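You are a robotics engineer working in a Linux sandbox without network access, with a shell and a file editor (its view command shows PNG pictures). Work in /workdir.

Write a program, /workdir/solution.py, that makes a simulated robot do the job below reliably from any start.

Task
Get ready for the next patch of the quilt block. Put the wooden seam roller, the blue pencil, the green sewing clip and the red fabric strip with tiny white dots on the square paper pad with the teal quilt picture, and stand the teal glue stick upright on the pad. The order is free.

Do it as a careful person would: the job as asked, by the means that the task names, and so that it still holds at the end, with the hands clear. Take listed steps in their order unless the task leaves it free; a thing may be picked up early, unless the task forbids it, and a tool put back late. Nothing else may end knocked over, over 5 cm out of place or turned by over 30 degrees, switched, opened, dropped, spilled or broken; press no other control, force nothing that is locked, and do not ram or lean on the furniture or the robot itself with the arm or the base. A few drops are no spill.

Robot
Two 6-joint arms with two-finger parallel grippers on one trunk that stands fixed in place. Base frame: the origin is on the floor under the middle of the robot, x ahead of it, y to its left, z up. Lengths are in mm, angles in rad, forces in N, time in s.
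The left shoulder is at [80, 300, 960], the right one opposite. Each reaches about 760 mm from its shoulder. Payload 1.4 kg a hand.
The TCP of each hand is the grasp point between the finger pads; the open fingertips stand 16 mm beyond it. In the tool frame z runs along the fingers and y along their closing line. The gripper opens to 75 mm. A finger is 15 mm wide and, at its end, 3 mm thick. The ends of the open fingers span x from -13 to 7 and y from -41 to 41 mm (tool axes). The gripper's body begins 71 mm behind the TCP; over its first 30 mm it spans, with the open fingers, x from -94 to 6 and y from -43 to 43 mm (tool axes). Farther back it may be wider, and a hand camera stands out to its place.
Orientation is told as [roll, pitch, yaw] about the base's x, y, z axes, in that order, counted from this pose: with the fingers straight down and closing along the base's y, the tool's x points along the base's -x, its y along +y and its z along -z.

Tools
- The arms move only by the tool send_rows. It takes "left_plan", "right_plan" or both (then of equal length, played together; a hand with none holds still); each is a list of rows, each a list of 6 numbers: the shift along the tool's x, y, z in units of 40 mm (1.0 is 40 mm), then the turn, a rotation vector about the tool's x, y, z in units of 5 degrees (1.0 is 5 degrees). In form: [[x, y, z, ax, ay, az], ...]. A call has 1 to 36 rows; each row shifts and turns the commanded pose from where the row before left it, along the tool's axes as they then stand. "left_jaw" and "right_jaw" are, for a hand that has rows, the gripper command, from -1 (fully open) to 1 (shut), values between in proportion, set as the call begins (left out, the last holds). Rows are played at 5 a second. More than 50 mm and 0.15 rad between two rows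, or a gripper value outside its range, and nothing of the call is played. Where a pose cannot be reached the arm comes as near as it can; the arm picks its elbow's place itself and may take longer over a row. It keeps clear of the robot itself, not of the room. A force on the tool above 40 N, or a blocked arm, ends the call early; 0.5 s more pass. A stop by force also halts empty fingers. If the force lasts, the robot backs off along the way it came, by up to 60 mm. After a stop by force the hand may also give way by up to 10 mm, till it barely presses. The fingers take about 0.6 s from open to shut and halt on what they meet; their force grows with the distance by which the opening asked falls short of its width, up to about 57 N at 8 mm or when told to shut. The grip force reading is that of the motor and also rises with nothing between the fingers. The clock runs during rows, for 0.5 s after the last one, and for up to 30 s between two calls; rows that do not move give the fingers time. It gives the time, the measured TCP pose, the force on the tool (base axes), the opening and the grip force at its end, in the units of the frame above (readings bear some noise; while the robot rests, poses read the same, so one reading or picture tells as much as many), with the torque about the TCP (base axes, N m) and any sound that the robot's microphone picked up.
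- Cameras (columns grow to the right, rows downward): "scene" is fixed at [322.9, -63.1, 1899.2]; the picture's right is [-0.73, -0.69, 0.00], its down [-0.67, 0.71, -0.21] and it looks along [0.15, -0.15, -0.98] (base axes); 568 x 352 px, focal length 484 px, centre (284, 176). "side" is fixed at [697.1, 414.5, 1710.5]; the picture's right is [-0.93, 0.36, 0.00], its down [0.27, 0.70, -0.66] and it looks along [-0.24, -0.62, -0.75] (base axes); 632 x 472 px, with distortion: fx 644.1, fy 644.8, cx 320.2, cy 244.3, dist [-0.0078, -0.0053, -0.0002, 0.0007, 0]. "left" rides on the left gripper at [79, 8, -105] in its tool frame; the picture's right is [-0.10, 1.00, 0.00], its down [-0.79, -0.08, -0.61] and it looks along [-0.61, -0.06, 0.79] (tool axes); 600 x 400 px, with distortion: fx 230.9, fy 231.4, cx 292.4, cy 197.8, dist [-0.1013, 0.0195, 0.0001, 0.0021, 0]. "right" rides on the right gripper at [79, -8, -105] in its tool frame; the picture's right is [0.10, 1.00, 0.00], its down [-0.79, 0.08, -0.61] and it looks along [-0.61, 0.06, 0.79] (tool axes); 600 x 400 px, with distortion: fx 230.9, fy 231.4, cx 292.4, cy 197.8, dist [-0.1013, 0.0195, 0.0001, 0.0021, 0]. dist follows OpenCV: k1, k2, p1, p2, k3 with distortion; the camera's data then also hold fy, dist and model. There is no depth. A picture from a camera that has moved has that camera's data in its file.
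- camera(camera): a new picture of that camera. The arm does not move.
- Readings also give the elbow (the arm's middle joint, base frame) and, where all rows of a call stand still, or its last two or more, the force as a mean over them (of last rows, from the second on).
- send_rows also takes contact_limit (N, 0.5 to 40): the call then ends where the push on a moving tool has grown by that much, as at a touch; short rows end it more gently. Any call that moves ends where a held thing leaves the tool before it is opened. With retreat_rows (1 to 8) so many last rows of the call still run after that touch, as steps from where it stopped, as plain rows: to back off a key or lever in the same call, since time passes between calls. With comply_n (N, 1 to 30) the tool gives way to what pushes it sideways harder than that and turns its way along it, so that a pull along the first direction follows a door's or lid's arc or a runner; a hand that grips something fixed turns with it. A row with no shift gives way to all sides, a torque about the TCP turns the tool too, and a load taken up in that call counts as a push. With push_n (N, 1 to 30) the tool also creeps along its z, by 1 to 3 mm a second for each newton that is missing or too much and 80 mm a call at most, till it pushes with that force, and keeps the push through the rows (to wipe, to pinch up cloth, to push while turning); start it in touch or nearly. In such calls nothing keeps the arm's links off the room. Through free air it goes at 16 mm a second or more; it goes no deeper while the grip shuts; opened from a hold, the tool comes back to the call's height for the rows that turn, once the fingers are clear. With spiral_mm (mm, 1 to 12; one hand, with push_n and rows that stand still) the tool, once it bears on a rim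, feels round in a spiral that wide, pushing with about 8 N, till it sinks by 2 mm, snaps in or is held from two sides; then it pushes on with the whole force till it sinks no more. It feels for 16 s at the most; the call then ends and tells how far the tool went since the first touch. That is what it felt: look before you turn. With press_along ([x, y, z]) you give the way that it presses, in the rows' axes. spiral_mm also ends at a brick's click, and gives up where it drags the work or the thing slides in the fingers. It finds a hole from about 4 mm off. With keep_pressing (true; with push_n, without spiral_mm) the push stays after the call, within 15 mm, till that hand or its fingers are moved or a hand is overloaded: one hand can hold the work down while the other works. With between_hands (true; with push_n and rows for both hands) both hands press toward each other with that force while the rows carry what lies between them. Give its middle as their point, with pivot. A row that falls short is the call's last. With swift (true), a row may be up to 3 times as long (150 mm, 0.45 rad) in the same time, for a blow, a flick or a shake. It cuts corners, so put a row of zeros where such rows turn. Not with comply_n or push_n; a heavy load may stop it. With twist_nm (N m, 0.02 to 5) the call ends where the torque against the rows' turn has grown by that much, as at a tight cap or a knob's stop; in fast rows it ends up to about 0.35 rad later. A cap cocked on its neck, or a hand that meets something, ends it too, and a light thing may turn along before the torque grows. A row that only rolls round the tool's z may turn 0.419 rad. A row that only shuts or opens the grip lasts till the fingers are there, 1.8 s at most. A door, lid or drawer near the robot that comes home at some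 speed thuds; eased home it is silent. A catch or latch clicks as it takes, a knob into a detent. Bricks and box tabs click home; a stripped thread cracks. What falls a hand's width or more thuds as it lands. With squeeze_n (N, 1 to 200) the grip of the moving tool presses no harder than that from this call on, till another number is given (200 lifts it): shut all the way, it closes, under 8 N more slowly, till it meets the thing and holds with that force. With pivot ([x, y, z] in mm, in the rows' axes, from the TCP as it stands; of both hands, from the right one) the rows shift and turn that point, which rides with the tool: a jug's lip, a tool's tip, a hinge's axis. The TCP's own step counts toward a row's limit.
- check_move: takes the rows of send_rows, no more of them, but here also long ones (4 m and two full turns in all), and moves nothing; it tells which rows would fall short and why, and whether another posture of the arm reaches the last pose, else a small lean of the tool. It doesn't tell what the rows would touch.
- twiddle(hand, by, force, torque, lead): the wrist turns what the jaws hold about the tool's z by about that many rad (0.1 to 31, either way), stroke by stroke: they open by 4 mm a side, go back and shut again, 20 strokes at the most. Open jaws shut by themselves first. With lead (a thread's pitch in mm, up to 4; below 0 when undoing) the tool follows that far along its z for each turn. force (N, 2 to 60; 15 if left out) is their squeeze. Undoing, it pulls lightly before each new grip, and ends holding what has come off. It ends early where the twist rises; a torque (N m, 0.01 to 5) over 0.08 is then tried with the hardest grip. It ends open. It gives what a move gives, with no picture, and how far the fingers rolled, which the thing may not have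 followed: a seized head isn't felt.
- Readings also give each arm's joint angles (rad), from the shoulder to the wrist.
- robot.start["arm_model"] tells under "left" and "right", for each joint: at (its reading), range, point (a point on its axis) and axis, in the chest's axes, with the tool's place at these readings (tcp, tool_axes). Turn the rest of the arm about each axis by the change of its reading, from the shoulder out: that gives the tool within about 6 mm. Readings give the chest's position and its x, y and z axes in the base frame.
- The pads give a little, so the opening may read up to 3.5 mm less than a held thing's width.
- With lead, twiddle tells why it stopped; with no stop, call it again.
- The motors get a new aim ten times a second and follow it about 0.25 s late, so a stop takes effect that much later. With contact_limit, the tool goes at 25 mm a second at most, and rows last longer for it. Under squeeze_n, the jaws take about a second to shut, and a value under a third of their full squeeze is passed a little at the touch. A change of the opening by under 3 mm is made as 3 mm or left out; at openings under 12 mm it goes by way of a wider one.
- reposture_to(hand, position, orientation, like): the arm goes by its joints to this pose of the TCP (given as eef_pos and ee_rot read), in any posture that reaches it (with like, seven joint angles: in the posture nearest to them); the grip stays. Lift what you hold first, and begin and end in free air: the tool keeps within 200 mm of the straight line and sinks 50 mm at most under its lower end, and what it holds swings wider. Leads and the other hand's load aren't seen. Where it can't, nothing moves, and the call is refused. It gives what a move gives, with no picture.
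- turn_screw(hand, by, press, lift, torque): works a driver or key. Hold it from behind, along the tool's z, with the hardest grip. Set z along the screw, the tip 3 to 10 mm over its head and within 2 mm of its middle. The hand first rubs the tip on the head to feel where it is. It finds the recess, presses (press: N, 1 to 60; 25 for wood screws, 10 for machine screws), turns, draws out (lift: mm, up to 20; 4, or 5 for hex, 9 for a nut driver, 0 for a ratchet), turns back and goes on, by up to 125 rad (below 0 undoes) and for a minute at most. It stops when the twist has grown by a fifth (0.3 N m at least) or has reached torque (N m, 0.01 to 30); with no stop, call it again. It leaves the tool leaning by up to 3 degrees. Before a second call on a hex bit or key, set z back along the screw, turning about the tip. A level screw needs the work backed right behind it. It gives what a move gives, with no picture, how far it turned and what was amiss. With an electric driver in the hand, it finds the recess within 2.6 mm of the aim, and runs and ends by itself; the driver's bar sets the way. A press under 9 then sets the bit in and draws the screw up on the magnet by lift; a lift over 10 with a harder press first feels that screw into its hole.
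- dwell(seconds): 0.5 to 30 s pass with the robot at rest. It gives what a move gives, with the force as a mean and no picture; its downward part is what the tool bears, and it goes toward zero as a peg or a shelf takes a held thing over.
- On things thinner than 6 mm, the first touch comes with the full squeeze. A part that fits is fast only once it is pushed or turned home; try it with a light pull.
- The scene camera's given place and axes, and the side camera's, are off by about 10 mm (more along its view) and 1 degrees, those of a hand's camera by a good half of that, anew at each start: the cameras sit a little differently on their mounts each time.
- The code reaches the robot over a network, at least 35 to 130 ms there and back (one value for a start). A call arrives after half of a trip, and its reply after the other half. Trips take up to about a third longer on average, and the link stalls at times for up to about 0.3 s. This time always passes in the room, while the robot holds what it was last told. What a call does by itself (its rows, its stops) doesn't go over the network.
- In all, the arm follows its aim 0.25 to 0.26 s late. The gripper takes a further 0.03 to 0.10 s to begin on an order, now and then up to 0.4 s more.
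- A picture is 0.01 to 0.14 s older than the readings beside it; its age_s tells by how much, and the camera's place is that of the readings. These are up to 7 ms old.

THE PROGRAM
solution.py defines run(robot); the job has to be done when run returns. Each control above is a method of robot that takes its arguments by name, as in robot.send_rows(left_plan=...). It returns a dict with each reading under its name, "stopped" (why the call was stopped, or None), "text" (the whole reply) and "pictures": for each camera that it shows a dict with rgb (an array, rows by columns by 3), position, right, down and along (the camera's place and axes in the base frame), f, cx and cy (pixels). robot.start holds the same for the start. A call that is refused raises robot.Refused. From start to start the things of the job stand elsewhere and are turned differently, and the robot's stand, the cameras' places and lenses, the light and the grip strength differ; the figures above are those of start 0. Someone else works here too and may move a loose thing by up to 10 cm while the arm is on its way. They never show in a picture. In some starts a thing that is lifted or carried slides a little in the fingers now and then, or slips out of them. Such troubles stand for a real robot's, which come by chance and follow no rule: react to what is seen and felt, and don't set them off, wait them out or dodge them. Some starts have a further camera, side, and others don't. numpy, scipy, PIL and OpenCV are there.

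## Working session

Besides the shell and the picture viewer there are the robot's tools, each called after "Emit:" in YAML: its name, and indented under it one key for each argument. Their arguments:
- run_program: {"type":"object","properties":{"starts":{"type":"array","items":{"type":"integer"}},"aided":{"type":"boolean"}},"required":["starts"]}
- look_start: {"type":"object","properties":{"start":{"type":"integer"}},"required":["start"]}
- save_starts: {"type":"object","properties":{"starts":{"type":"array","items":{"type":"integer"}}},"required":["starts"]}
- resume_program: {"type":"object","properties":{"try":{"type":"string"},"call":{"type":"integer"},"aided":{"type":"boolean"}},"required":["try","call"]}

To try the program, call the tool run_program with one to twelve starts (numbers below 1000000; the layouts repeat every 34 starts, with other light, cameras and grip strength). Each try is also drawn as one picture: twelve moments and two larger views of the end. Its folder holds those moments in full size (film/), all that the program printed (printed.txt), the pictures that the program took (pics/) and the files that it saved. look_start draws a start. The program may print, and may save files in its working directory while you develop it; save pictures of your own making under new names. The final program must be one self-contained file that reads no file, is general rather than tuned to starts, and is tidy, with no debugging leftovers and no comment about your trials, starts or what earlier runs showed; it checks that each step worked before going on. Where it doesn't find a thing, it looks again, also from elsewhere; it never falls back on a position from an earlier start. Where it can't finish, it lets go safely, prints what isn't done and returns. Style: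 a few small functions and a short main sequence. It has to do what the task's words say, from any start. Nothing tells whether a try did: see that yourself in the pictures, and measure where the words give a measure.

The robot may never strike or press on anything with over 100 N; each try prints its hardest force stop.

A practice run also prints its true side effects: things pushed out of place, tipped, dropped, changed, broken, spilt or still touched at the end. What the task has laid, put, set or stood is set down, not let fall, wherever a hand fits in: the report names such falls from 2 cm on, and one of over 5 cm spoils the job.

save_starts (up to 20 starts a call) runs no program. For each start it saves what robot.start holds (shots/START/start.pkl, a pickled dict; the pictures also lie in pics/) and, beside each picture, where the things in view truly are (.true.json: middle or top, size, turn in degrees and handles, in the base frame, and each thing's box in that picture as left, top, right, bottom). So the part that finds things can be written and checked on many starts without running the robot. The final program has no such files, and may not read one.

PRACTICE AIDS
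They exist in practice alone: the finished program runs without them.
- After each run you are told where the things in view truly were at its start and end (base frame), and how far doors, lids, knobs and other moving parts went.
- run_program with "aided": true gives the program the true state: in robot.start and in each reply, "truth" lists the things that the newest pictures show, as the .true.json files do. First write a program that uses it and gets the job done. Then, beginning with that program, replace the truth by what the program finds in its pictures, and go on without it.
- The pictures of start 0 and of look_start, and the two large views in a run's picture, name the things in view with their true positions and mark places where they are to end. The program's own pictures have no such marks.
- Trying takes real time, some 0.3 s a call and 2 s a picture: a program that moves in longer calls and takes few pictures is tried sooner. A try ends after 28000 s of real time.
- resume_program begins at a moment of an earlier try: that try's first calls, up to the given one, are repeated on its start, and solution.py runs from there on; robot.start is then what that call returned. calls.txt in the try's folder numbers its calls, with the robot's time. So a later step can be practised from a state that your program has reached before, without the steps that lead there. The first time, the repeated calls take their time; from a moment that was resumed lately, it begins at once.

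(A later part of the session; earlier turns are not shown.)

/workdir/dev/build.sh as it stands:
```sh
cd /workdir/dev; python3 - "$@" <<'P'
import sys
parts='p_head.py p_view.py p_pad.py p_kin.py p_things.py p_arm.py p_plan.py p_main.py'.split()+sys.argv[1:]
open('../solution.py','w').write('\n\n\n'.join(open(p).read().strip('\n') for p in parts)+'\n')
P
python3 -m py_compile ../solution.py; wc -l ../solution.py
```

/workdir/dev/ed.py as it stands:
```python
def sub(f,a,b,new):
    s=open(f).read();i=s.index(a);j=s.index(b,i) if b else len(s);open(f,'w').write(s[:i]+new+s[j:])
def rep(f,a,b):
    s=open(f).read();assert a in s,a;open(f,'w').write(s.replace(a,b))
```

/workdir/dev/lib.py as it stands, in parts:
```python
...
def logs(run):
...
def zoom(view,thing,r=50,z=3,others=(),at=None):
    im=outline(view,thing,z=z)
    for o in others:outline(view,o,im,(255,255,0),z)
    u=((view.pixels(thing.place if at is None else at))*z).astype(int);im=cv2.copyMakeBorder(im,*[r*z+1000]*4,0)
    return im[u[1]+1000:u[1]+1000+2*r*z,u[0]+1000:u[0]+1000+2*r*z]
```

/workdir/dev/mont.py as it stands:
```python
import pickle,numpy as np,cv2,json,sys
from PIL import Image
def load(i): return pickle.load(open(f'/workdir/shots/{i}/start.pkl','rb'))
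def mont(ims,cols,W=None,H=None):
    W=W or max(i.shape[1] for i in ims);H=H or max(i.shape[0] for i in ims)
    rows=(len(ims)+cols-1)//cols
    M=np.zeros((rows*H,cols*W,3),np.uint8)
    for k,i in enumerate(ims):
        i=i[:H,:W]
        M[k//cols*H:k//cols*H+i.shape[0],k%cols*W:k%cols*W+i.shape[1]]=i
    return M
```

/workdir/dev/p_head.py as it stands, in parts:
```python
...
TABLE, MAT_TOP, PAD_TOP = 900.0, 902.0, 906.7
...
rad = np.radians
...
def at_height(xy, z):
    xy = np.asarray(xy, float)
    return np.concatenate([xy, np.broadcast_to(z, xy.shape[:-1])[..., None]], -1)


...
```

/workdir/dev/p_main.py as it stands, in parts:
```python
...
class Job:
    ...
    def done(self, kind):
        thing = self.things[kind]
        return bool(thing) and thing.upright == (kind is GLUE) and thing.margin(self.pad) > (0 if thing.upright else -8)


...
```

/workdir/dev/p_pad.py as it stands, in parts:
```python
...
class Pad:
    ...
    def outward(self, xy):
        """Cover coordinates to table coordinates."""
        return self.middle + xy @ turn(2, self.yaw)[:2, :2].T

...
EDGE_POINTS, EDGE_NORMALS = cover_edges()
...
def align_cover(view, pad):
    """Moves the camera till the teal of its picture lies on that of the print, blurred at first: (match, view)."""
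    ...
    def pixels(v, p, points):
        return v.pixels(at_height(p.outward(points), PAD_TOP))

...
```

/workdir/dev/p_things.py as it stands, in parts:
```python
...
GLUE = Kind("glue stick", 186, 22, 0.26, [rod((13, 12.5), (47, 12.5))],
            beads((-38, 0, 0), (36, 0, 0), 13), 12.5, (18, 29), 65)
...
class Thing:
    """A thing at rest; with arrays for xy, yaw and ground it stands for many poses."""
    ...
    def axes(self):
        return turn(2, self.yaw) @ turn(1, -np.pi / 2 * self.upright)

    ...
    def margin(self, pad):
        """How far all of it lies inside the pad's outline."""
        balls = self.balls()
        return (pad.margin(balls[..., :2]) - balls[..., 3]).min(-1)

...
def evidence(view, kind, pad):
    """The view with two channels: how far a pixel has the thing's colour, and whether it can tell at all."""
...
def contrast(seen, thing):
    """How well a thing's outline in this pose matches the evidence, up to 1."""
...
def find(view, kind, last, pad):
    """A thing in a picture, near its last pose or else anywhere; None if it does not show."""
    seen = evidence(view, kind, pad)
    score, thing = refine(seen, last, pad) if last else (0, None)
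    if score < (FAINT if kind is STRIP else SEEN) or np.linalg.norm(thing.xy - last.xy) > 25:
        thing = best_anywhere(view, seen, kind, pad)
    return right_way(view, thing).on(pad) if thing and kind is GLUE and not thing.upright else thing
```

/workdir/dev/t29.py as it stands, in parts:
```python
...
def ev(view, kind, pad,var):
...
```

View /workdir/dev/z.png

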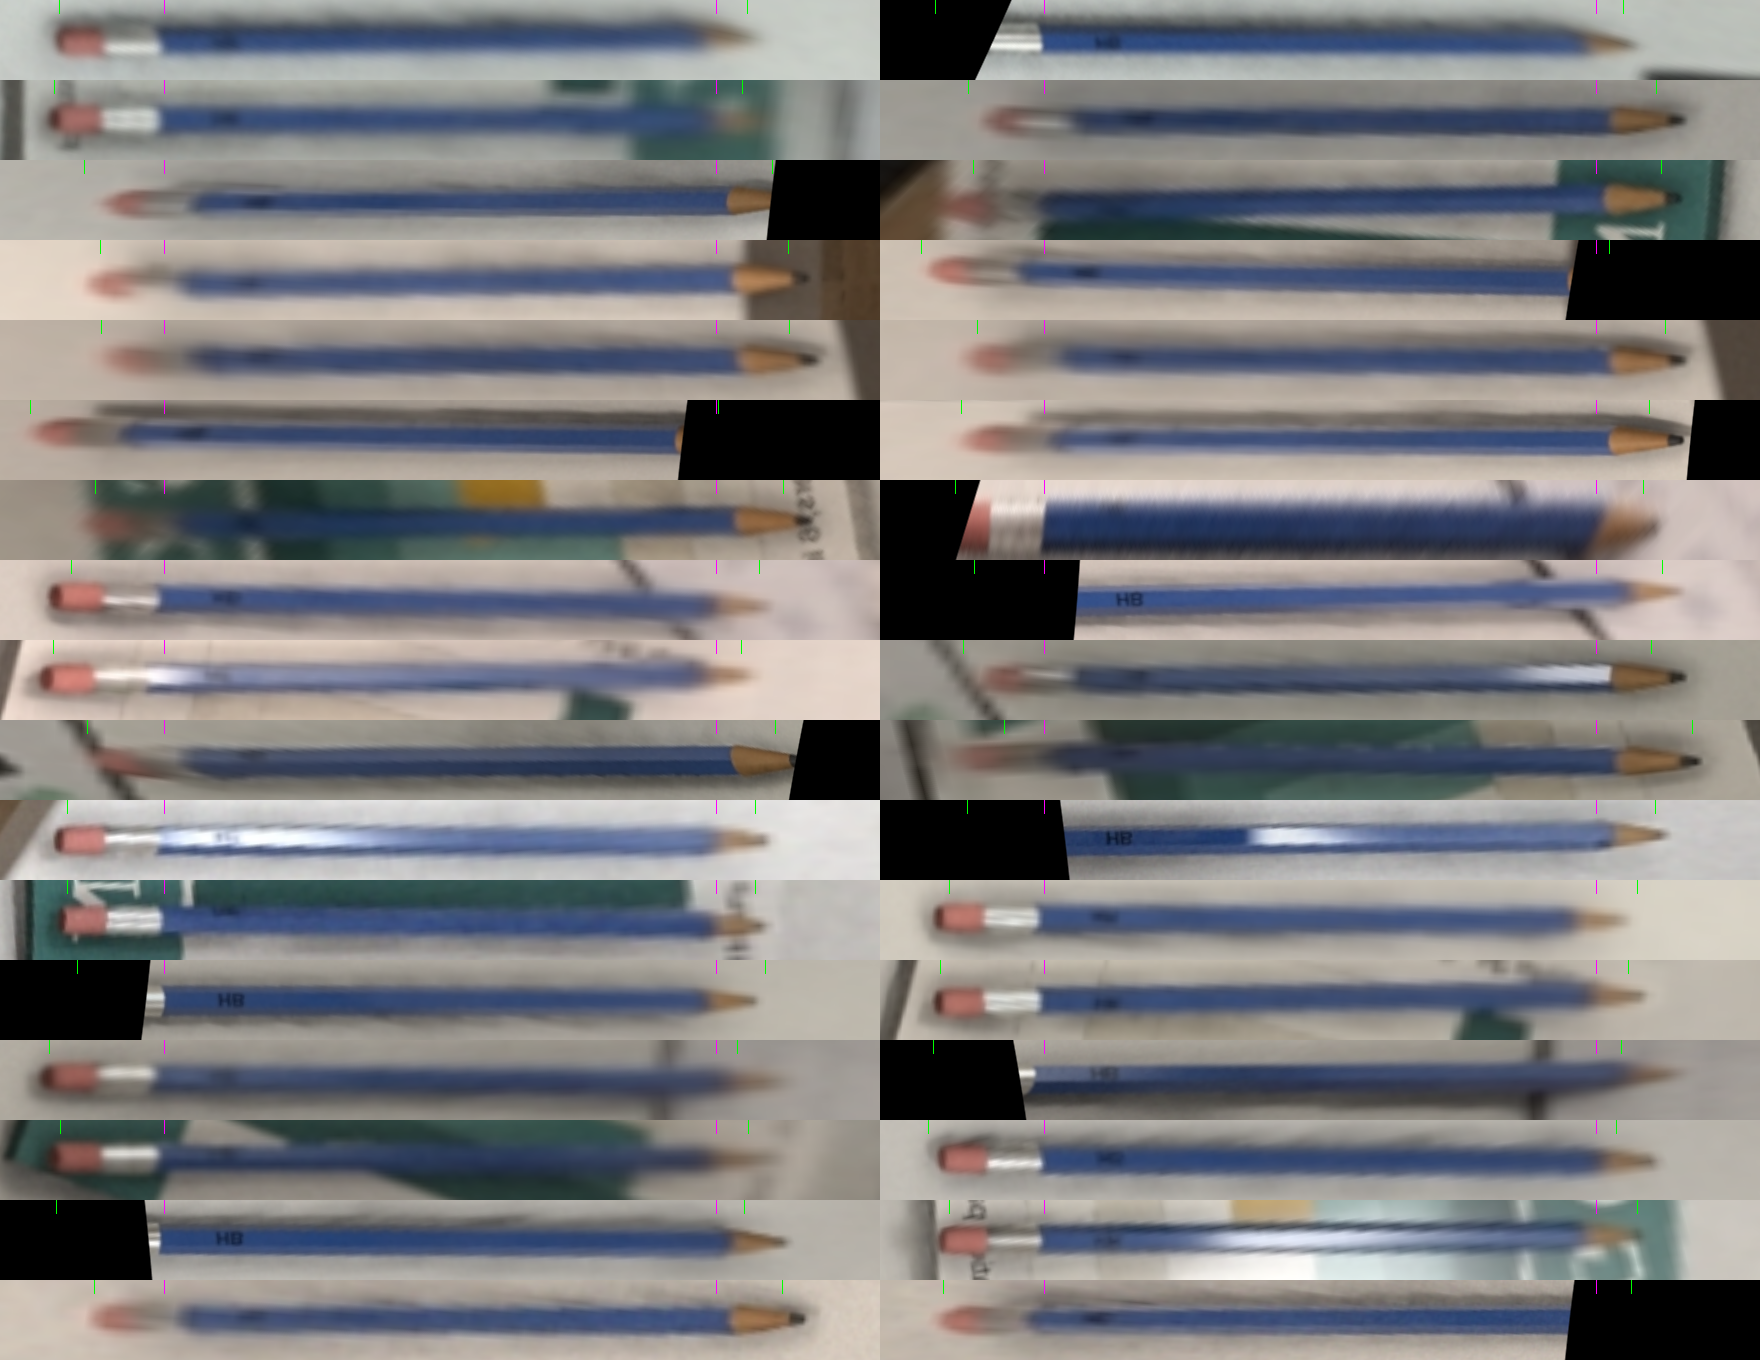

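```bash
cd /workdir/dev; export OMP_NUM_THREADS=1 OPENBLAS_NUM_THREADS=1; cat > t36.py <<'E'
from lib import *
import glob,sys
def margins(T):
    p=T['foundation paper pad'];pad=Pad(np.array(p['centre'][:2]),rad(p['yaw']));s=''
    for n in ('dotted fabric strip','sewing clip','pencil','seam roller','glue stick'):
        t=T.get(n)
        if not t:s+=' | %s ?'%n.split()[-1];continue
        if 'own_corners' in t:c=np.array(t['own_corners'])[:,:2]
        else:c=Pad(np.array(t['centre'][:2]),rad(t['yaw'])).outward(np.array([[1,1],[1,-1],[-1,1],[-1,-1]])*np.array(t['size'][:2])/2*(.75 if n=='glue stick' else 1))
        s+=' | %s %3.0f (%2.0f) z%.0f'%(n.split()[-1],pad.margin(c).min(),pad.margin(np.array(t['centre'][:2])),t['centre'][2])
    return s
if __name__=='__main__':
  for run in sorted(p.split('/')[-1] for g in sys.argv[1:] for p in glob.glob('/workdir/runs/%s_*'%g)):
    L=pickle.load(open('/workdir/runs/%s/log.pkl'%run,'rb'));T={}
    for l in L:T.update(l['truth'])
    print(run.ljust(12),margins(T))
E
python3 t36.py 010 014 015 016
```

```text
010_start12   | strip  28 (47) z915 | clip  18 (34) z911 | pencil   3 (54) z911 | roller  25 (91) z918 | stick  39 (48) z947
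010_start13   | strip  24 (68) z914 | clip  25 (40) z911 | pencil  -1 (22) z911 | roller  19 (45) z918 | stick  44 (57) z947
010_start14   | strip   7 (36) z915 | clip  20 (36) z911 | pencil  21 (78) z911 | roller  -4 (37) z918 | stick  53 (65) z947
010_start15   | strip  17 (57) z914 | clip  26 (42) z911 | pencil  11 (59) z911 | roller  -4 (52) z918 | stick  23 (37) z947
010_start17   | strip  27 (40) z915 | clip  30 (48) z911 | pencil   4 (31) z911 | roller  16 (82) z918 | stick  18 (31) z947
010_start18   | strip   1 (26) z913 | clip  53 (71) z911 | pencil  12 (79) z911 | roller   3 (42) z918 | stick  28 (40) z947
010_start3    | strip  26 (71) z915 | clip  21 (35) z911 | pencil   4 (31) z911 | roller  -5 (35) z918 | stick  24 (35) z947
010_start4    | strip  14 (53) z914 | clip  21 (39) z911 | pencil   4 (88) z911 | roller  25 (50) z918 | stick  48 (58) z947
014_start0    | strip  22 (65) z909 | clip   5 (23) z911 | pencil   4 (19) z911 | roller  -3 (26) z918 | stick  24 (34) z947
014_start16   | strip  14 (40) z910 | clip  33 (51) z911 | pencil   4 (78) z911 | roller  -7 (36) z918 | stick  60 (71) z947
014_start19   | strip  -1 (38) z910 | clip  65 (78) z911 | pencil  12 (75) z911 | roller  12 (37) z918 | stick  34 (46) z947
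014_start7    | strip  24 (69) z914 | clip  26 (44) z911 | pencil   9 (14) z911 | roller   2 (32) z918 | stick  31 (43) z947
015_start35   | strip  17 (59) z915 | clip  27 (45) z911 | pencil -328 (-252) z904 | roller  13 (37) z918 | stick  31 (42) z947
015_start36   | strip  -1 (27) z910 | clip  24 (40) z911 | pencil  11 (75) z911 | roller   6 (59) z918 | stick  24 (36) z947
015_start40   | strip   8 (41) z910 | clip  57 (74) z911 | pencil  -2 (24) z911 | roller  12 (46) z918 | stick  24 (34) z947
015_start42   | strip  13 (49) z909 | clip  30 (48) z913 | pencil   6 (77) z911 | roller  14 (53) z918 | stick  40 (50) z947
015_start43   | strip   4 (27) z913 | clip  25 (31) z911 | pencil  10 (71) z911 | roller  21 (71) z918 | stick  38 (50) z947
015_start45   | strip   9 (29) z908 | clip   6 (16) z911 | pencil  20 (88) z911 | roller   1 (40) z918 | stick  32 (44) z947
015_start47   | strip  19 (63) z911 | clip  34 (50) z911 | pencil  -4 (25) z911 | roller  14 (40) z918 | stick  34 (47) z947
015_start51   | strip  11 (47) z911 | clip  51 (58) z911 | pencil   4 (23) z911 | roller  15 (39) z918 | stick  26 (37) z947
016_start34   | strip  20 (64) z910 | clip  24 (40) z911 | pencil   6 (23) z911 | roller  10 (50) z918 | stick  30 (43) z947
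016_start37   | strip  39 (79) z912 | clip  27 (37) z911 | pencil   8 (23) z911 | roller  -7 (33) z918 | stick  19 (33) z947
016_start38   | strip  29 (42) z912 | clip  17 (35) z911 | pencil   9 (87) z911 | roller  18 (42) z918 | stick  23 (33) z947
016_start39   | strip   5 (29) z914 | clip  29 (46) z911 | pencil   6 (33) z911 | roller  -3 (59) z918 | stick  38 (48) z947
016_start41   | strip  22 (67) z910 | clip  15 (33) z911 | pencil   8 (76) z911 | roller  10 (34) z918 | stick  17 (29) z947
016_start44   | strip  12 (47) z910 | clip  16 (30) z911 | pencil   6 (26) z911 | roller  29 (70) z918 | stick  19 (32) z947
016_start46   | strip  20 (63) z910 | clip  27 (45) z911 | pencil   5 (35) z911 | roller  -0 (38) z918 | stick  36 (46) z947
016_start48   | strip  19 (60) z910 | clip  19 (37) z911 | pencil   1 (35) z911 | roller  -5 (33) z918 | stick  14 (25) z947
016_start69   | strip  11 (34) z910 | clip  22 (39) z911 | pencil   0 (79) z911 | roller  14 (40) z918 | stick  68 (81) z947
016_start85   | strip  12 (39) z911 | clip  60 (77) z911 | pencil   0 (72) z911 | roller   5 (45) z918 | stick  18 (31) z947
```

```bash
cd /workdir/dev; export OMP_NUM_THREADS=1 OPENBLAS_NUM_THREADS=1; cat > t37.py <<'E'
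from lib import *
import glob
ims=[];ev=[]
for run in sorted(p.split('/')[-1] for p in glob.glob('/workdir/runs/01[056]_*')):
    L=logs(run)
    for i,l in enumerate(L):
        if l['tag']=='find' and l['kind']=='glue stick' and l['true'] and l['true'][2].get('tilt',0)<10 and l['true'][2]['centre'][2]==947 and l['last']:
            e=evidence(l['view'],GLUE,l['pad']);g=find(l['view'],GLUE,l['last'],l['pad']);tr=Thing(GLUE,l['true'][0],0.,True,PAD_TOP)
            d=g and np.linalg.norm(g.xy-tr.xy)
            print(run,i,'last err %.0f c %.2f | true c %.2f | got err %s c %s'%(np.linalg.norm(l['last'].xy-tr.xy),contrast(e,l['last']),contrast(e,tr),g and round(d),g and round(contrast(e,g),2)))
            if not g or d>7:
                ims.append(zoom(l['view'],g,r=60,z=3,others=[tr],at=tr.place));v=replace(l['view'],rgb=np.dstack([e.rgb[...,0],e.rgb[...,0],e.rgb[...,1]])*255)
                ev.append(zoom(v,g,r=60,z=3,others=[tr],at=tr.place))
cv2.imwrite('z.png',np.vstack([np.hstack(ims),np.hstack(ev)])[...,::-1])
E
python3 t37.py
```

```text
010_start12 27 last err 3 c 0.76 | true c 0.81 | got err 4 c 0.87
010_start13 25 last err 2 c 0.89 | true c 0.85 | got err 3 c 0.91
010_start14 26 last err 2 c 0.87 | true c 0.84 | got err 3 c 0.88
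010_start14 29 last err 3 c 0.88 | true c 0.84 | got err 3 c 0.88
010_start15 28 last err 2 c 0.87 | true c 0.81 | got err 3 c 0.87
010_start15 31 last err 3 c 0.87 | true c 0.86 | got err 2 c 0.88
010_start17 24 last err 7 c 0.73 | true c 0.87 | got err 3 c 0.9
010_start17 27 last err 3 c 0.88 | true c 0.87 | got err 1 c 0.89
010_start18 26 last err 4 c 0.82 | true c 0.87 | got err 1 c 0.88
010_start3 30 last err 2 c 0.81 | true c 0.79 | got err 5 c 0.87
010_start3 34 last err 5 c 0.75 | true c 0.85 | got err 2 c 0.86
010_start4 25 last err 3 c 0.85 | true c 0.85 | got err 2 c 0.87
010_start4 29 last err 2 c 0.84 | true c 0.81 | got err 3 c 0.85
015_start35 62 last err 7 c 0.67 | true c 0.66 | got err 5 c 0.9
015_start36 45 last err 2 c 0.74 | true c 0.78 | got err 1 c 0.8
015_start36 50 last err 1 c 0.83 | true c 0.81 | got err 1 c 0.83
015_start40 41 last err 6 c 0.62 | true c 0.80 | got err 3 c 0.85
015_start42 39 last err 5 c 0.69 | true c 0.79 | got err 3 c 0.89
015_start43 35 last err 7 c 0.64 | true c 0.76 | got err 3 c 0.89
015_start45 34 last err 1 c 0.84 | true c 0.84 | got err 0 c 0.85
015_start47 31 last err 1 c 0.75 | true c 0.72 | got err 5 c 0.8
015_start51 25 last err 2 c 0.82 | true c 0.86 | got err 1 c 0.88
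016_start34 24 last err 8 c 0.54 | true c 0.37 | got err 22 c 0.85
016_start37 24 last err 2 c 0.88 | true c 0.87 | got err 1 c 0.88
016_start38 30 last err 2 c 0.82 | true c 0.85 | got err 2 c 0.88
016_start39 33 last err 3 c 0.75 | true c 0.88 | got err 1 c 0.89
016_start41 31 last err 2 c 0.82 | true c 0.86 | got err 1 c 0.86
016_start44 24 last err 4 c 0.86 | true c 0.85 | got err 3 c 0.88
016_start46 25 last err 2 c 0.80 | true c 0.90 | got err 1 c 0.9
016_start48 24 last err 6 c 0.75 | true c 0.79 | got err 4 c 0.86
016_start69 24 last err 3 c 0.77 | true c 0.84 | got err 1 c 0.88
016_start85 24 last err 2 c 0.82 | true c 0.87 | got err 2 c 0.89
```

View /workdir/dev/z.png

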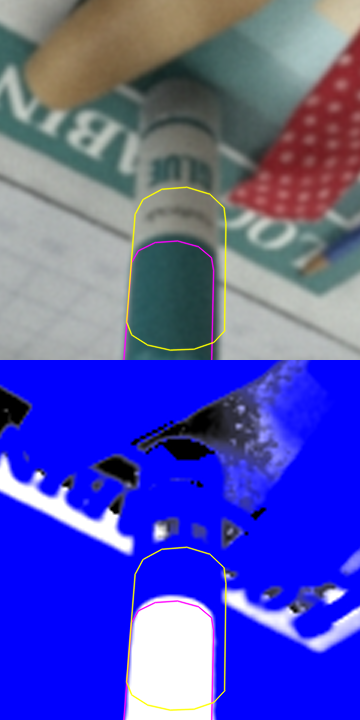

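```bash
cd /workdir/runs; sed -n '1,3p;/PLAN glue/,$p' 016_start34/dbg.txt | cut -c1-200; tail -12 016_start34/calls.txt; cd ../dev; export OMP_NUM_THREADS=1 OPENBLAS_NUM_THREADS=1; cat > t38.py <<'E'
from lib import *
import glob
# how far off is the hand camera in pictures that show the pad?
for run in sorted(p.split('/')[-1] for p in glob.glob('/workdir/runs/016_*')):
    L=logs(run);s=run
    for i,l in enumerate(L):
        if l['tag']=='find' and not l['scene'] and l['last'] and l['pad'].margin(l['last'].xy)>0:
            v=l['view'];m,w=align_cover(v,l['pad'])
            c=at_height(l['last'].xy,PAD_TOP);px=w.pixels(c)
            # where the uncorrected view puts that pixel on the pad's plane
            from scipy.optimize import fsolve
            q=fsolve(lambda xy:v.pixels(at_height(xy,PAD_TOP))-px,l['last'].xy)
            s+=' | %s m%.2f d%.0f'%(l['kind'][-5:],m,np.linalg.norm(q-l['last'].xy))
    print(s)
L=logs('016_start34')
ims=[]
for i in (21,22,24):
    l=L[i];v=l['view'];im=v.rgb.astype(np.uint8).copy()
    for p in v.pixels(at_height(l['pad'].outward(EDGE_POINTS),PAD_TOP)):cv2.circle(im,tuple(np.round(p).astype(int)),1,(255,0,255),-1)
    ims.append(im);print(v.place,v.axes[:,2])
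cv2.imwrite('z.png',np.hstack(ims)[...,::-1])
E
python3 t38.py
```

```text
  13.8 pad [ 538.3 -106.1] 270.20334025027734 True
  48.3 cal left ssssss share 0.84 tips 0.2 [ 0.1 -0.3  0.5 -0.4 -1.1 -0.5] [16.8 16.6  1.4 -1.8 -1.7 11.7] [ 0.1  0.  -0.5]
  93.5 cal right ssssss share 0.76 tips 0.1 [-0.2 -0.1  0.8  2.4  1.9  1.1] [29.4 10.3  1.2  6.  -2.6  2.8] [ 0.4 -0.3  0.1]
 306.9 PLAN glue stick right tilt 50 lean 0 skew 0 [ 678. -116.] -> [ 597.3 -119.6] 30 m24
 317.0   find#21 hand stick: [ 685. -113.]    0 up c0.91 m-64 err [-2.6  6.7] 0
 319.8   find#22 hand stick: [ 686. -113.]    0 up c0.91 m-65 err [-2.6  7.7] 0
 328.2   pick w 22.2 57.2 [-1.8  0.  -1.3]
 334.0   carried True w 22.0 over [-2.2 -0.9 11.6]
 334.0   carried TRUE [ 588.4 -124. ] -60 {'tilt': 2, 'foot_top_z': [920.0, 1000.0]} INHAND [-7.6  0.4 -8.2]
 339.3   touch err [-0.5 -0.3 -1.1] lag [-1.6 -1.4 -5.2] level -0.1 w 22.0
 347.2   find#24 hand stick: [ 609.4 -112.5]   30 up c0.85 m11 err [-0.3 22.2] -0 <<<<
158 335.4 s send_rows
159 336.7 s send_rows
160 337.7 s send_rows
161 339.3 s send_rows
162 341.4 s send_rows
163 343.8 s send_rows
164 345.0 s send_rows
165 347.2 s send_rows
166 347.3 s camera
167 353.7 s send_rows
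168 353.8 s camera
169 354.1 s camera
016_start34 | strip m0.59 d27 |  clip m0.56 d22 | encil m0.53 d39 | oller m0.56 d36 | stick m0.45 d109
016_start37 | strip m0.51 d13 |  clip m0.58 d12 | encil m0.63 d21 | oller m0.56 d15 | stick m0.58 d60
016_start38 | strip m0.46 d19 |  clip m0.69 d13 | encil m0.65 d2 | oller m0.50 d38 | stick m0.53 d67
016_start39 | strip m0.80 d17 |  clip m0.63 d3 | encil m0.61 d40 | oller m0.64 d36 | stick m0.39 d23
016_start41 | strip m0.54 d71 |  clip m0.31 d28 | encil m0.47 d30 | oller m0.32 d21 | stick m0.45 d25
016_start44 | strip m0.77 d6 |  clip m0.72 d2 | encil m0.74 d6 | oller m0.51 d15 | stick m0.52 d8
016_start46 | strip m0.50 d5 |  clip m0.54 d22 | encil m0.49 d40 | oller m0.13 d31 | stick m0.11 d43
016_start48 | strip m0.79 d11 |  clip m0.77 d11 | encil m0.72 d20 | oller m0.73 d27 | stick m0.59 d10
016_start69 | strip m0.80 d2 |  clip m0.77 d9 | encil m0.74 d5 | oller m0.51 d32 | stick m0.42 d31
016_start85 | strip m0.63 d30 |  clip m0.68 d10 | encil m0.50 d15 | oller m0.62 d25 | stick m0.45 d18
[ 498.51 -133.52 1066.56] [ 0.98  0.08 -0.15]
[ 549.61 -125.11 1022.68] [ 1.    0.05 -0.  ]
[ 466.42 -212.59 1094.96] [ 0.78  0.52 -0.36]
```

View /workdir/dev/z.png

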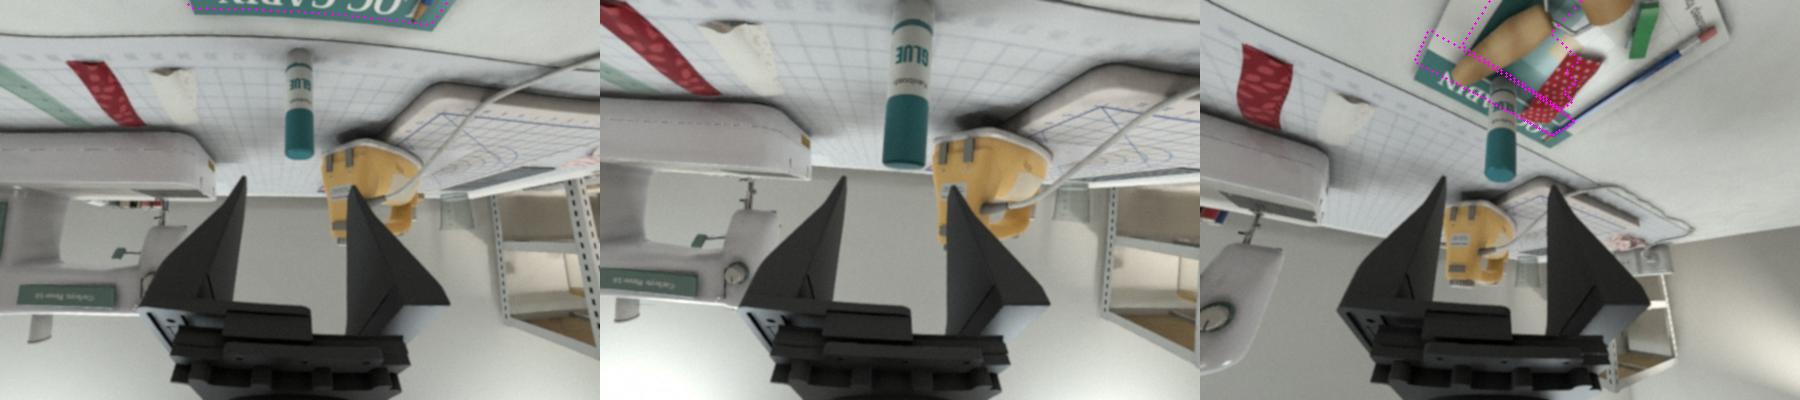

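```bash
cd /workdir/dev; export OMP_NUM_THREADS=1 OPENBLAS_NUM_THREADS=1; python3 - <<'E'
from ed import *
rep('p_main.py','thing.margin(self.pad) > (0 if thing.upright else -8)','thing.margin(self.pad) > -8')
E
cat > f3.py <<'E'
# fault injection: a blind scene camera where there is a side camera; else the faults of f2
_photo=photo
def photo(robot,camera):
    v=_photo(robot,camera)
    return replace(v,rgb=v.rgb*0+120) if camera=='scene' and 'side' in robot.start['pictures'] and BLIND(robot) else v
def BLIND(robot):return True
E
python3 - <<'E'
import pickle,glob
for i in range(20):
    print(i,'side' in pickle.load(open(f'/workdir/shots/{i}/start.pkl','rb'))['pictures'],end='; ')
E
ls /workdir/runs/015_start35/pics | head -5; sh build.sh dbg.py f3.py
```

```text
0 True; 1 True; 2 True; 3 True; 4 True; 5 True; 6 True; 7 True; 8 True; 9 True; 10 True; 11 True; 12 True; 13 True; 14 True; 15 True; 16 True; 17 True; 18 True; 19 True; 000_left.json
000_left.png
000_right.json
000_right.png
000_scene.json
1267 ../solution.py
```

Emit:
run_program:
  starts: [49,50,52]
  aided: true

```text
start 49: the program ran to its end; ended at 375 s after 182 calls; force stops 0; side effects: none; picture: runs/017_start49/film.png
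truly, at the start (base frame, mm): dotted fabric strip middle [539.0, -226.0, 902.0], its own corners [[490.0, -202.0, 900.0], [496.0, -238.0, 900.0], [588.0, -248.0, 900.0], [582.0, -211.0, 900.0]], 100% lying open; foundation paper pad middle [450.0, -69.0, 903.0], turned -167.0 degrees; seam roller middle [506.0, 122.0, 911.0], turned 55.0 degrees; pencil middle [469.0, -433.0, 904.0], turned -82.0 degrees; sewing clip middle [344.0, -230.0, 904.0], turned -94.0 degrees; glue stick middle [610.0, -80.0, 942.0], turned -90.0 degrees; green clip jaw middle [344.0, -231.0, 908.0], turned to -0.0 degrees (shut 0.0, open 36.0); seam roller wheel middle [542.0, 173.0, 915.0], turned to 9.5 degrees (shut 0.0, open 360.0); iron cord middle [619.0, 415.0, 921.0]
truly, at the end (base frame, mm): dotted fabric strip middle [432.0, -73.0, 909.0], its own corners [[379.0, -67.0, 907.0], [397.0, -98.0, 907.0], [483.0, -81.0, 907.0], [468.0, -47.0, 907.0]], 100% lying open; foundation paper pad middle [451.0, -65.0, 903.0], turned -167.0 degrees; seam roller middle [450.0, -12.0, 918.0], turned 13.0 degrees; pencil middle [463.0, -124.0, 911.0], turned 28.0 degrees; sewing clip middle [513.0, -61.0, 911.0], turned -108.0 degrees; glue stick middle [410.0, -119.0, 947.0], turned -26.0 degrees; spare bobbin middle [628.0, -687.0, 912.0], turned -90.0 degrees; wound bobbin middle [628.0, -723.0, 912.0], turned -90.0 degrees; iron cord middle [619.0, 415.0, 921.0]
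truly, parts that move: green clip jaw turns from 0 (shut) to 36 (open) degrees: -0 at the start, -0 to -0 on the way, -0 at the end; seam roller wheel turns from 0 (shut) to 360 (open) degrees: 9.5 at the start, 9.5 to 11.1 on the way, 10.9 at the end; iron heat dial turns from 0 (shut) to 210 (open) degrees: 0 at the start, 0 to 0 on the way, 0 at the end; thread tension dial turns from -90 (shut) to 90 (open) degrees: -0 at the start, -0 to -0 on the way, -0 at the end; thread take-up lever turns from 0 (shut) to 48 (open) degrees: 0.2 at the start, 0.2 to 0.2 on the way, 0.2 at the end; bobbin cover slides from 0 (shut) to 45 (open) mm: 0 at the start, 0 to 0 on the way, 0 at the end; presser foot slides from 0 (shut) to 9 (open) mm: 8.9 at the start, 8.9 to 8.9 on the way, 8.9 at the end; presser foot lever turns from 0 (shut) to 50 (open) degrees: 49.4 at the start, 49.4 to 49.4 on the way, 49.4 at the end
All five things are on the pad.
sim 374 s, real 219 s

start 50: the program ran to its end; ended at 353 s after 170 calls; force stops 0; side effects: none; picture: runs/017_start50/film.png
truly, at the start (base frame, mm): dotted fabric strip middle [539.0, -176.0, 902.0], its own corners [[490.0, -152.0, 900.0], [496.0, -188.0, 900.0], [588.0, -198.0, 900.0], [582.0, -161.0, 900.0]], 100% lying open; foundation paper pad middle [470.0, -20.0, 903.0], turned -90.0 degrees; seam roller middle [377.0, 123.0, 911.0], turned 162.0 degrees; pencil middle [371.0, -292.0, 904.0], turned -74.0 degrees; sewing clip middle [430.0, -190.0, 904.0], turned 67.0 degrees; glue stick middle [610.0, -30.0, 942.0], turned -90.0 degrees; seam roller wheel middle [319.0, 143.0, 915.0], turned to 9.5 degrees (shut 0.0, open 360.0); green clip jaw middle [430.0, -189.0, 908.0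], turned to -0.0 degrees (shut 0.0, open 36.0); iron cord middle [619.0, 465.0, 921.0]; glue stick cap middle [610.0, -30.0, 982.0], turned -90.0 degrees; spare bobbin middle [628.0, -637.0, 912.0], turned -90.0 degrees
truly, at the end (base frame, mm): dotted fabric strip middle [497.0, 36.0, 909.0], its own corners [[444.0, 45.0, 907.0], [459.0, 13.0, 907.0], [547.0, 25.0, 907.0], [534.0, 59.0, 907.0]], 100% lying open; foundation paper pad middle [470.0, -19.0, 903.0], turned -90.0 degrees; seam roller middle [485.0, -36.0, 918.0], turned 165.0 degrees; pencil middle [464.0, -77.0, 911.0], turned -15.0 degrees; sewing clip middle [409.0, 38.0, 911.0], turned 44.0 degrees; glue stick middle [521.0, -11.0, 947.0], turned -90.0 degrees; iron cord middle [619.0, 465.0, 921.0]; spare bobbin middle [628.0, -637.0, 912.0], turned -90.0 degrees; wound bobbin middle [628.0, -673.0, 912.0], turned -90.0 degrees; wound bobbin middle [668.0, -637.0, 912.0], turned -90.0 degrees
truly, parts that move: seam roller wheel turns from 0 (shut) to 360 (open) degrees: 9.5 at the start, 0.7 to 9.5 on the way, 0.7 at the end; green clip jaw turns from 0 (shut) to 36 (open) degrees: -0 at the start, -0 to -0 on the way, -0 at the end; iron heat dial turns from 0 (shut) to 210 (open) degrees: 0 at the start, 0 to 0 on the way, 0 at the end; iron steam button slides from 0 (shut) to 4 (open) mm: -0 at the start, -0 to -0 on the way, -0 at the end; thread tension dial turns from -90 (shut) to 90 (open) degrees: -0 at the start, -0 to -0 on the way, -0 at the end; presser foot lever turns from 0 (shut) to 50 (open) degrees: 49.4 at the start, 49.4 to 49.4 on the way, 49.4 at the end; bobbin cover slides from 0 (shut) to 45 (open) mm: 0 at the start, 0 to 0 on the way, 0 at the end; presser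 foot slides from 0 (shut) to 9 (open) mm: 8.9 at the start, 8.9 to 8.9 on the way, 8.9 at the end
All five things are on the pad.
sim 353 s, real 211 s

start 52: the program ran to its end; ended at 404 s after 196 calls; force stops 0; side effects: none; picture: runs/017_start52/film.png
truly, at the start (base frame, mm): dotted fabric strip middle [589.0, -276.0, 902.0], its own corners [[540.0, -252.0, 900.0], [546.0, -288.0, 900.0], [638.0, -298.0, 900.0], [632.0, -261.0, 900.0]], 100% lying open; foundation paper pad middle [446.0, -84.0, 903.0], turned 42.0 degrees; seam roller middle [509.0, 138.0, 911.0], turned -22.0 degrees; pencil middle [576.0, -408.0, 904.0], turned -78.0 degrees; sewing clip middle [501.0, -292.0, 904.0], turned 120.0 degrees; glue stick middle [660.0, -130.0, 942.0], turned -90.0 degrees; green clip jaw middle [500.0, -291.0, 908.0], turned to -0.0 degrees (shut 0.0, open 36.0); seam roller wheel middle [567.0, 115.0, 915.0], turned to 9.5 degrees (shut 0.0, open 360.0); iron cord middle [669.0, 365.0, 921.0]; glue stick cap middle [660.0, -130.0, 982.0], turned -90.0 degrees; pale dotted fabric strip middle [733.0, -267.0, 903.0], its own corners [[680.0, -233.0, 903.0], [678.0, -270.0, 903.0], [787.0, -298.0, 903.0], [788.0, -261.0, 903.0]], 100% lying open; pale flowered fabric strip middle [735.0, -271.0, 904.0], its own corners [[678.0, -244.0, 904.0], [681.0, -281.0, 903.0], [792.0, -295.0, 903.0], [789.0, -258.0, 903.0]], 100% lying open; dark striped fabric strip middle [733.0, -351.0, 903.0], its own corners [[666.0, -317.0, 903.0], [665.0, -354.0, 903.0], [800.0, -382.0, 904.0], [801.0, -345.0, 904.0]], 100% lying open; plain fabric strip middle [736.0, -275.0, 905.0], its own corners [[678.0, -251.0, 907.0], [682.0, -286.0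, 903.0], [794.0, -298.0, 903.0], [790.0, -261.0, 904.0]], 100% lying open; dark leafy fabric strip middle [734.0, -356.0, 905.0], its own corners [[668.0, -321.0, 904.0], [666.0, -357.0, 903.0], [800.0, -388.0, 903.0], [802.0, -352.0, 905.0]], 100% lying open; seam allowance ruler middle [723.0, -445.0, 904.0], turned -4.0 degrees
truly, at the end (base frame, mm): dotted fabric strip middle [408.0, -113.0, 914.0], its own corners [[371.0, -78.0, 907.0], [368.0, -103.0, 907.0], [445.0, -148.0, 910.0], [447.0, -123.0, 907.0]], 60% lying open; foundation paper pad middle [446.0, -85.0, 903.0], turned 42.0 degrees; seam roller middle [461.0, -66.0, 918.0], turned -67.0 degrees; pencil middle [496.0, -38.0, 911.0], turned -44.0 degrees; sewing clip middle [450.0, -170.0, 911.0], turned 147.0 degrees; glue stick middle [407.0, -49.0, 947.0], turned -27.0 degrees
truly, parts that move: green clip jaw turns from 0 (shut) to 36 (open) degrees: -0 at the start, -0 to -0 on the way, -0 at the end; seam roller wheel turns from 0 (shut) to 360 (open) degrees: 9.5 at the start, 9.5 to 10.8 on the way, 10.8 at the end; iron heat dial turns from 0 (shut) to 210 (open) degrees: 0 at the start, 0 to 0 on the way, 0 at the end; thread tension dial turns from -90 (shut) to 90 (open) degrees: -0 at the start, -0 to -0 on the way, -0 at the end; thread take-up lever turns from 0 (shut) to 48 (open) degrees: 0.2 at the start, 0.2 to 0.2 on the way, 0.2 at the end; bobbin cover slides from 0 (shut) to 45 (open) mm: 0 at the start, 0 to 0 on the way, 0 at the end; presser foot slides from 0 (shut) to 9 (open) mm: 8.9 at the start, 8.9 to 8.9 on the way, 8.9 at the end; presser foot lever turns from 0 (shut) to 50 (open) degrees: 49.4 at the start, 49.4 to 49.4 on the way, 49.4 at the end
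All five things are on the pad.
sim 404 s, real 238 s
```

```bash
cd /workdir/runs; for d in 017_*; do echo == $d $(grep -c PLAN $d/dbg.txt) plans $(ls $d/pics | grep -c side.png) side; head -1 $d/dbg.txt; grep -E 'cal |STOP|PAD MOVED|NO |None|False|PARK|hand.*<<<<' $d/dbg.txt | cut -c1-135 | sed 's/tips.*//'; done; cd /workdir/dev; export OMP_NUM_THREADS=1 OPENBLAS_NUM_THREADS=1; python3 t36.py 017; sh build.sh dbg.py f2.py
```

```text
== 017_start49 6 plans 17 side
   7.0 pad [457.  -58.1] 193.71125015503648 True
  42.6 cal left ssssss share 0.81 
  84.6 cal right ssssss share 0.91 
 159.3   pick w 0.0 42.8 None
 233.1   find#15 hand pencil: [ 478.7 -432.7]   98 c0.89 m-360 err [10.5 -3.5] -0 <<<<
 326.7 PAD MOVED [0.7 2.9] -0.09692524412917179
== 017_start50 5 plans 16 side
   7.0 pad [482.  -12.5] 269.93676173627745 True
  42.5 cal left ssssss share 0.86 
  85.0 cal right ssssss share 0.94 
 221.7   find#14 hand pencil: [ 381.9 -293.5]  107 c0.89 m-272 err [ 8.5 -3.2] 1 <<<<
== 017_start52 7 plans 18 side
  13.6 pad [436.8 -74.4] 42.2773271212817 True
  49.3 cal left ssssss share 0.75 
  89.3 cal right ssssss share 0.79 
 119.2   pick w 0.0 41.9 None
 196.4   pick w 0.0 41.5 None
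 261.1   find#19 hand pencil: [ 568.7 -409.2]  102 c0.87 m-316 err [11.2 -2.1] 0 <<<<
 296.1   find#22 hand pencil: [493.9 -34.8]  136 c0.86 m0 err [9.9 0.3] 0 <<<<
017_start49   | strip  21 (72) z909 | clip  17 (31) z911 | pencil   6 (35) z911 | roller  19 (43) z918 | stick  27 (40) z947
017_start50   | strip  14 (37) z909 | clip  18 (34) z911 | pencil   5 (34) z911 | roller  14 (75) z918 | stick  35 (44) z947
017_start52   | strip  22 (45) z914 | clip  11 (29) z911 | pencil   7 (23) z911 | roller  24 (68) z918 | stick  30 (42) z947
1291 ../solution.py
```

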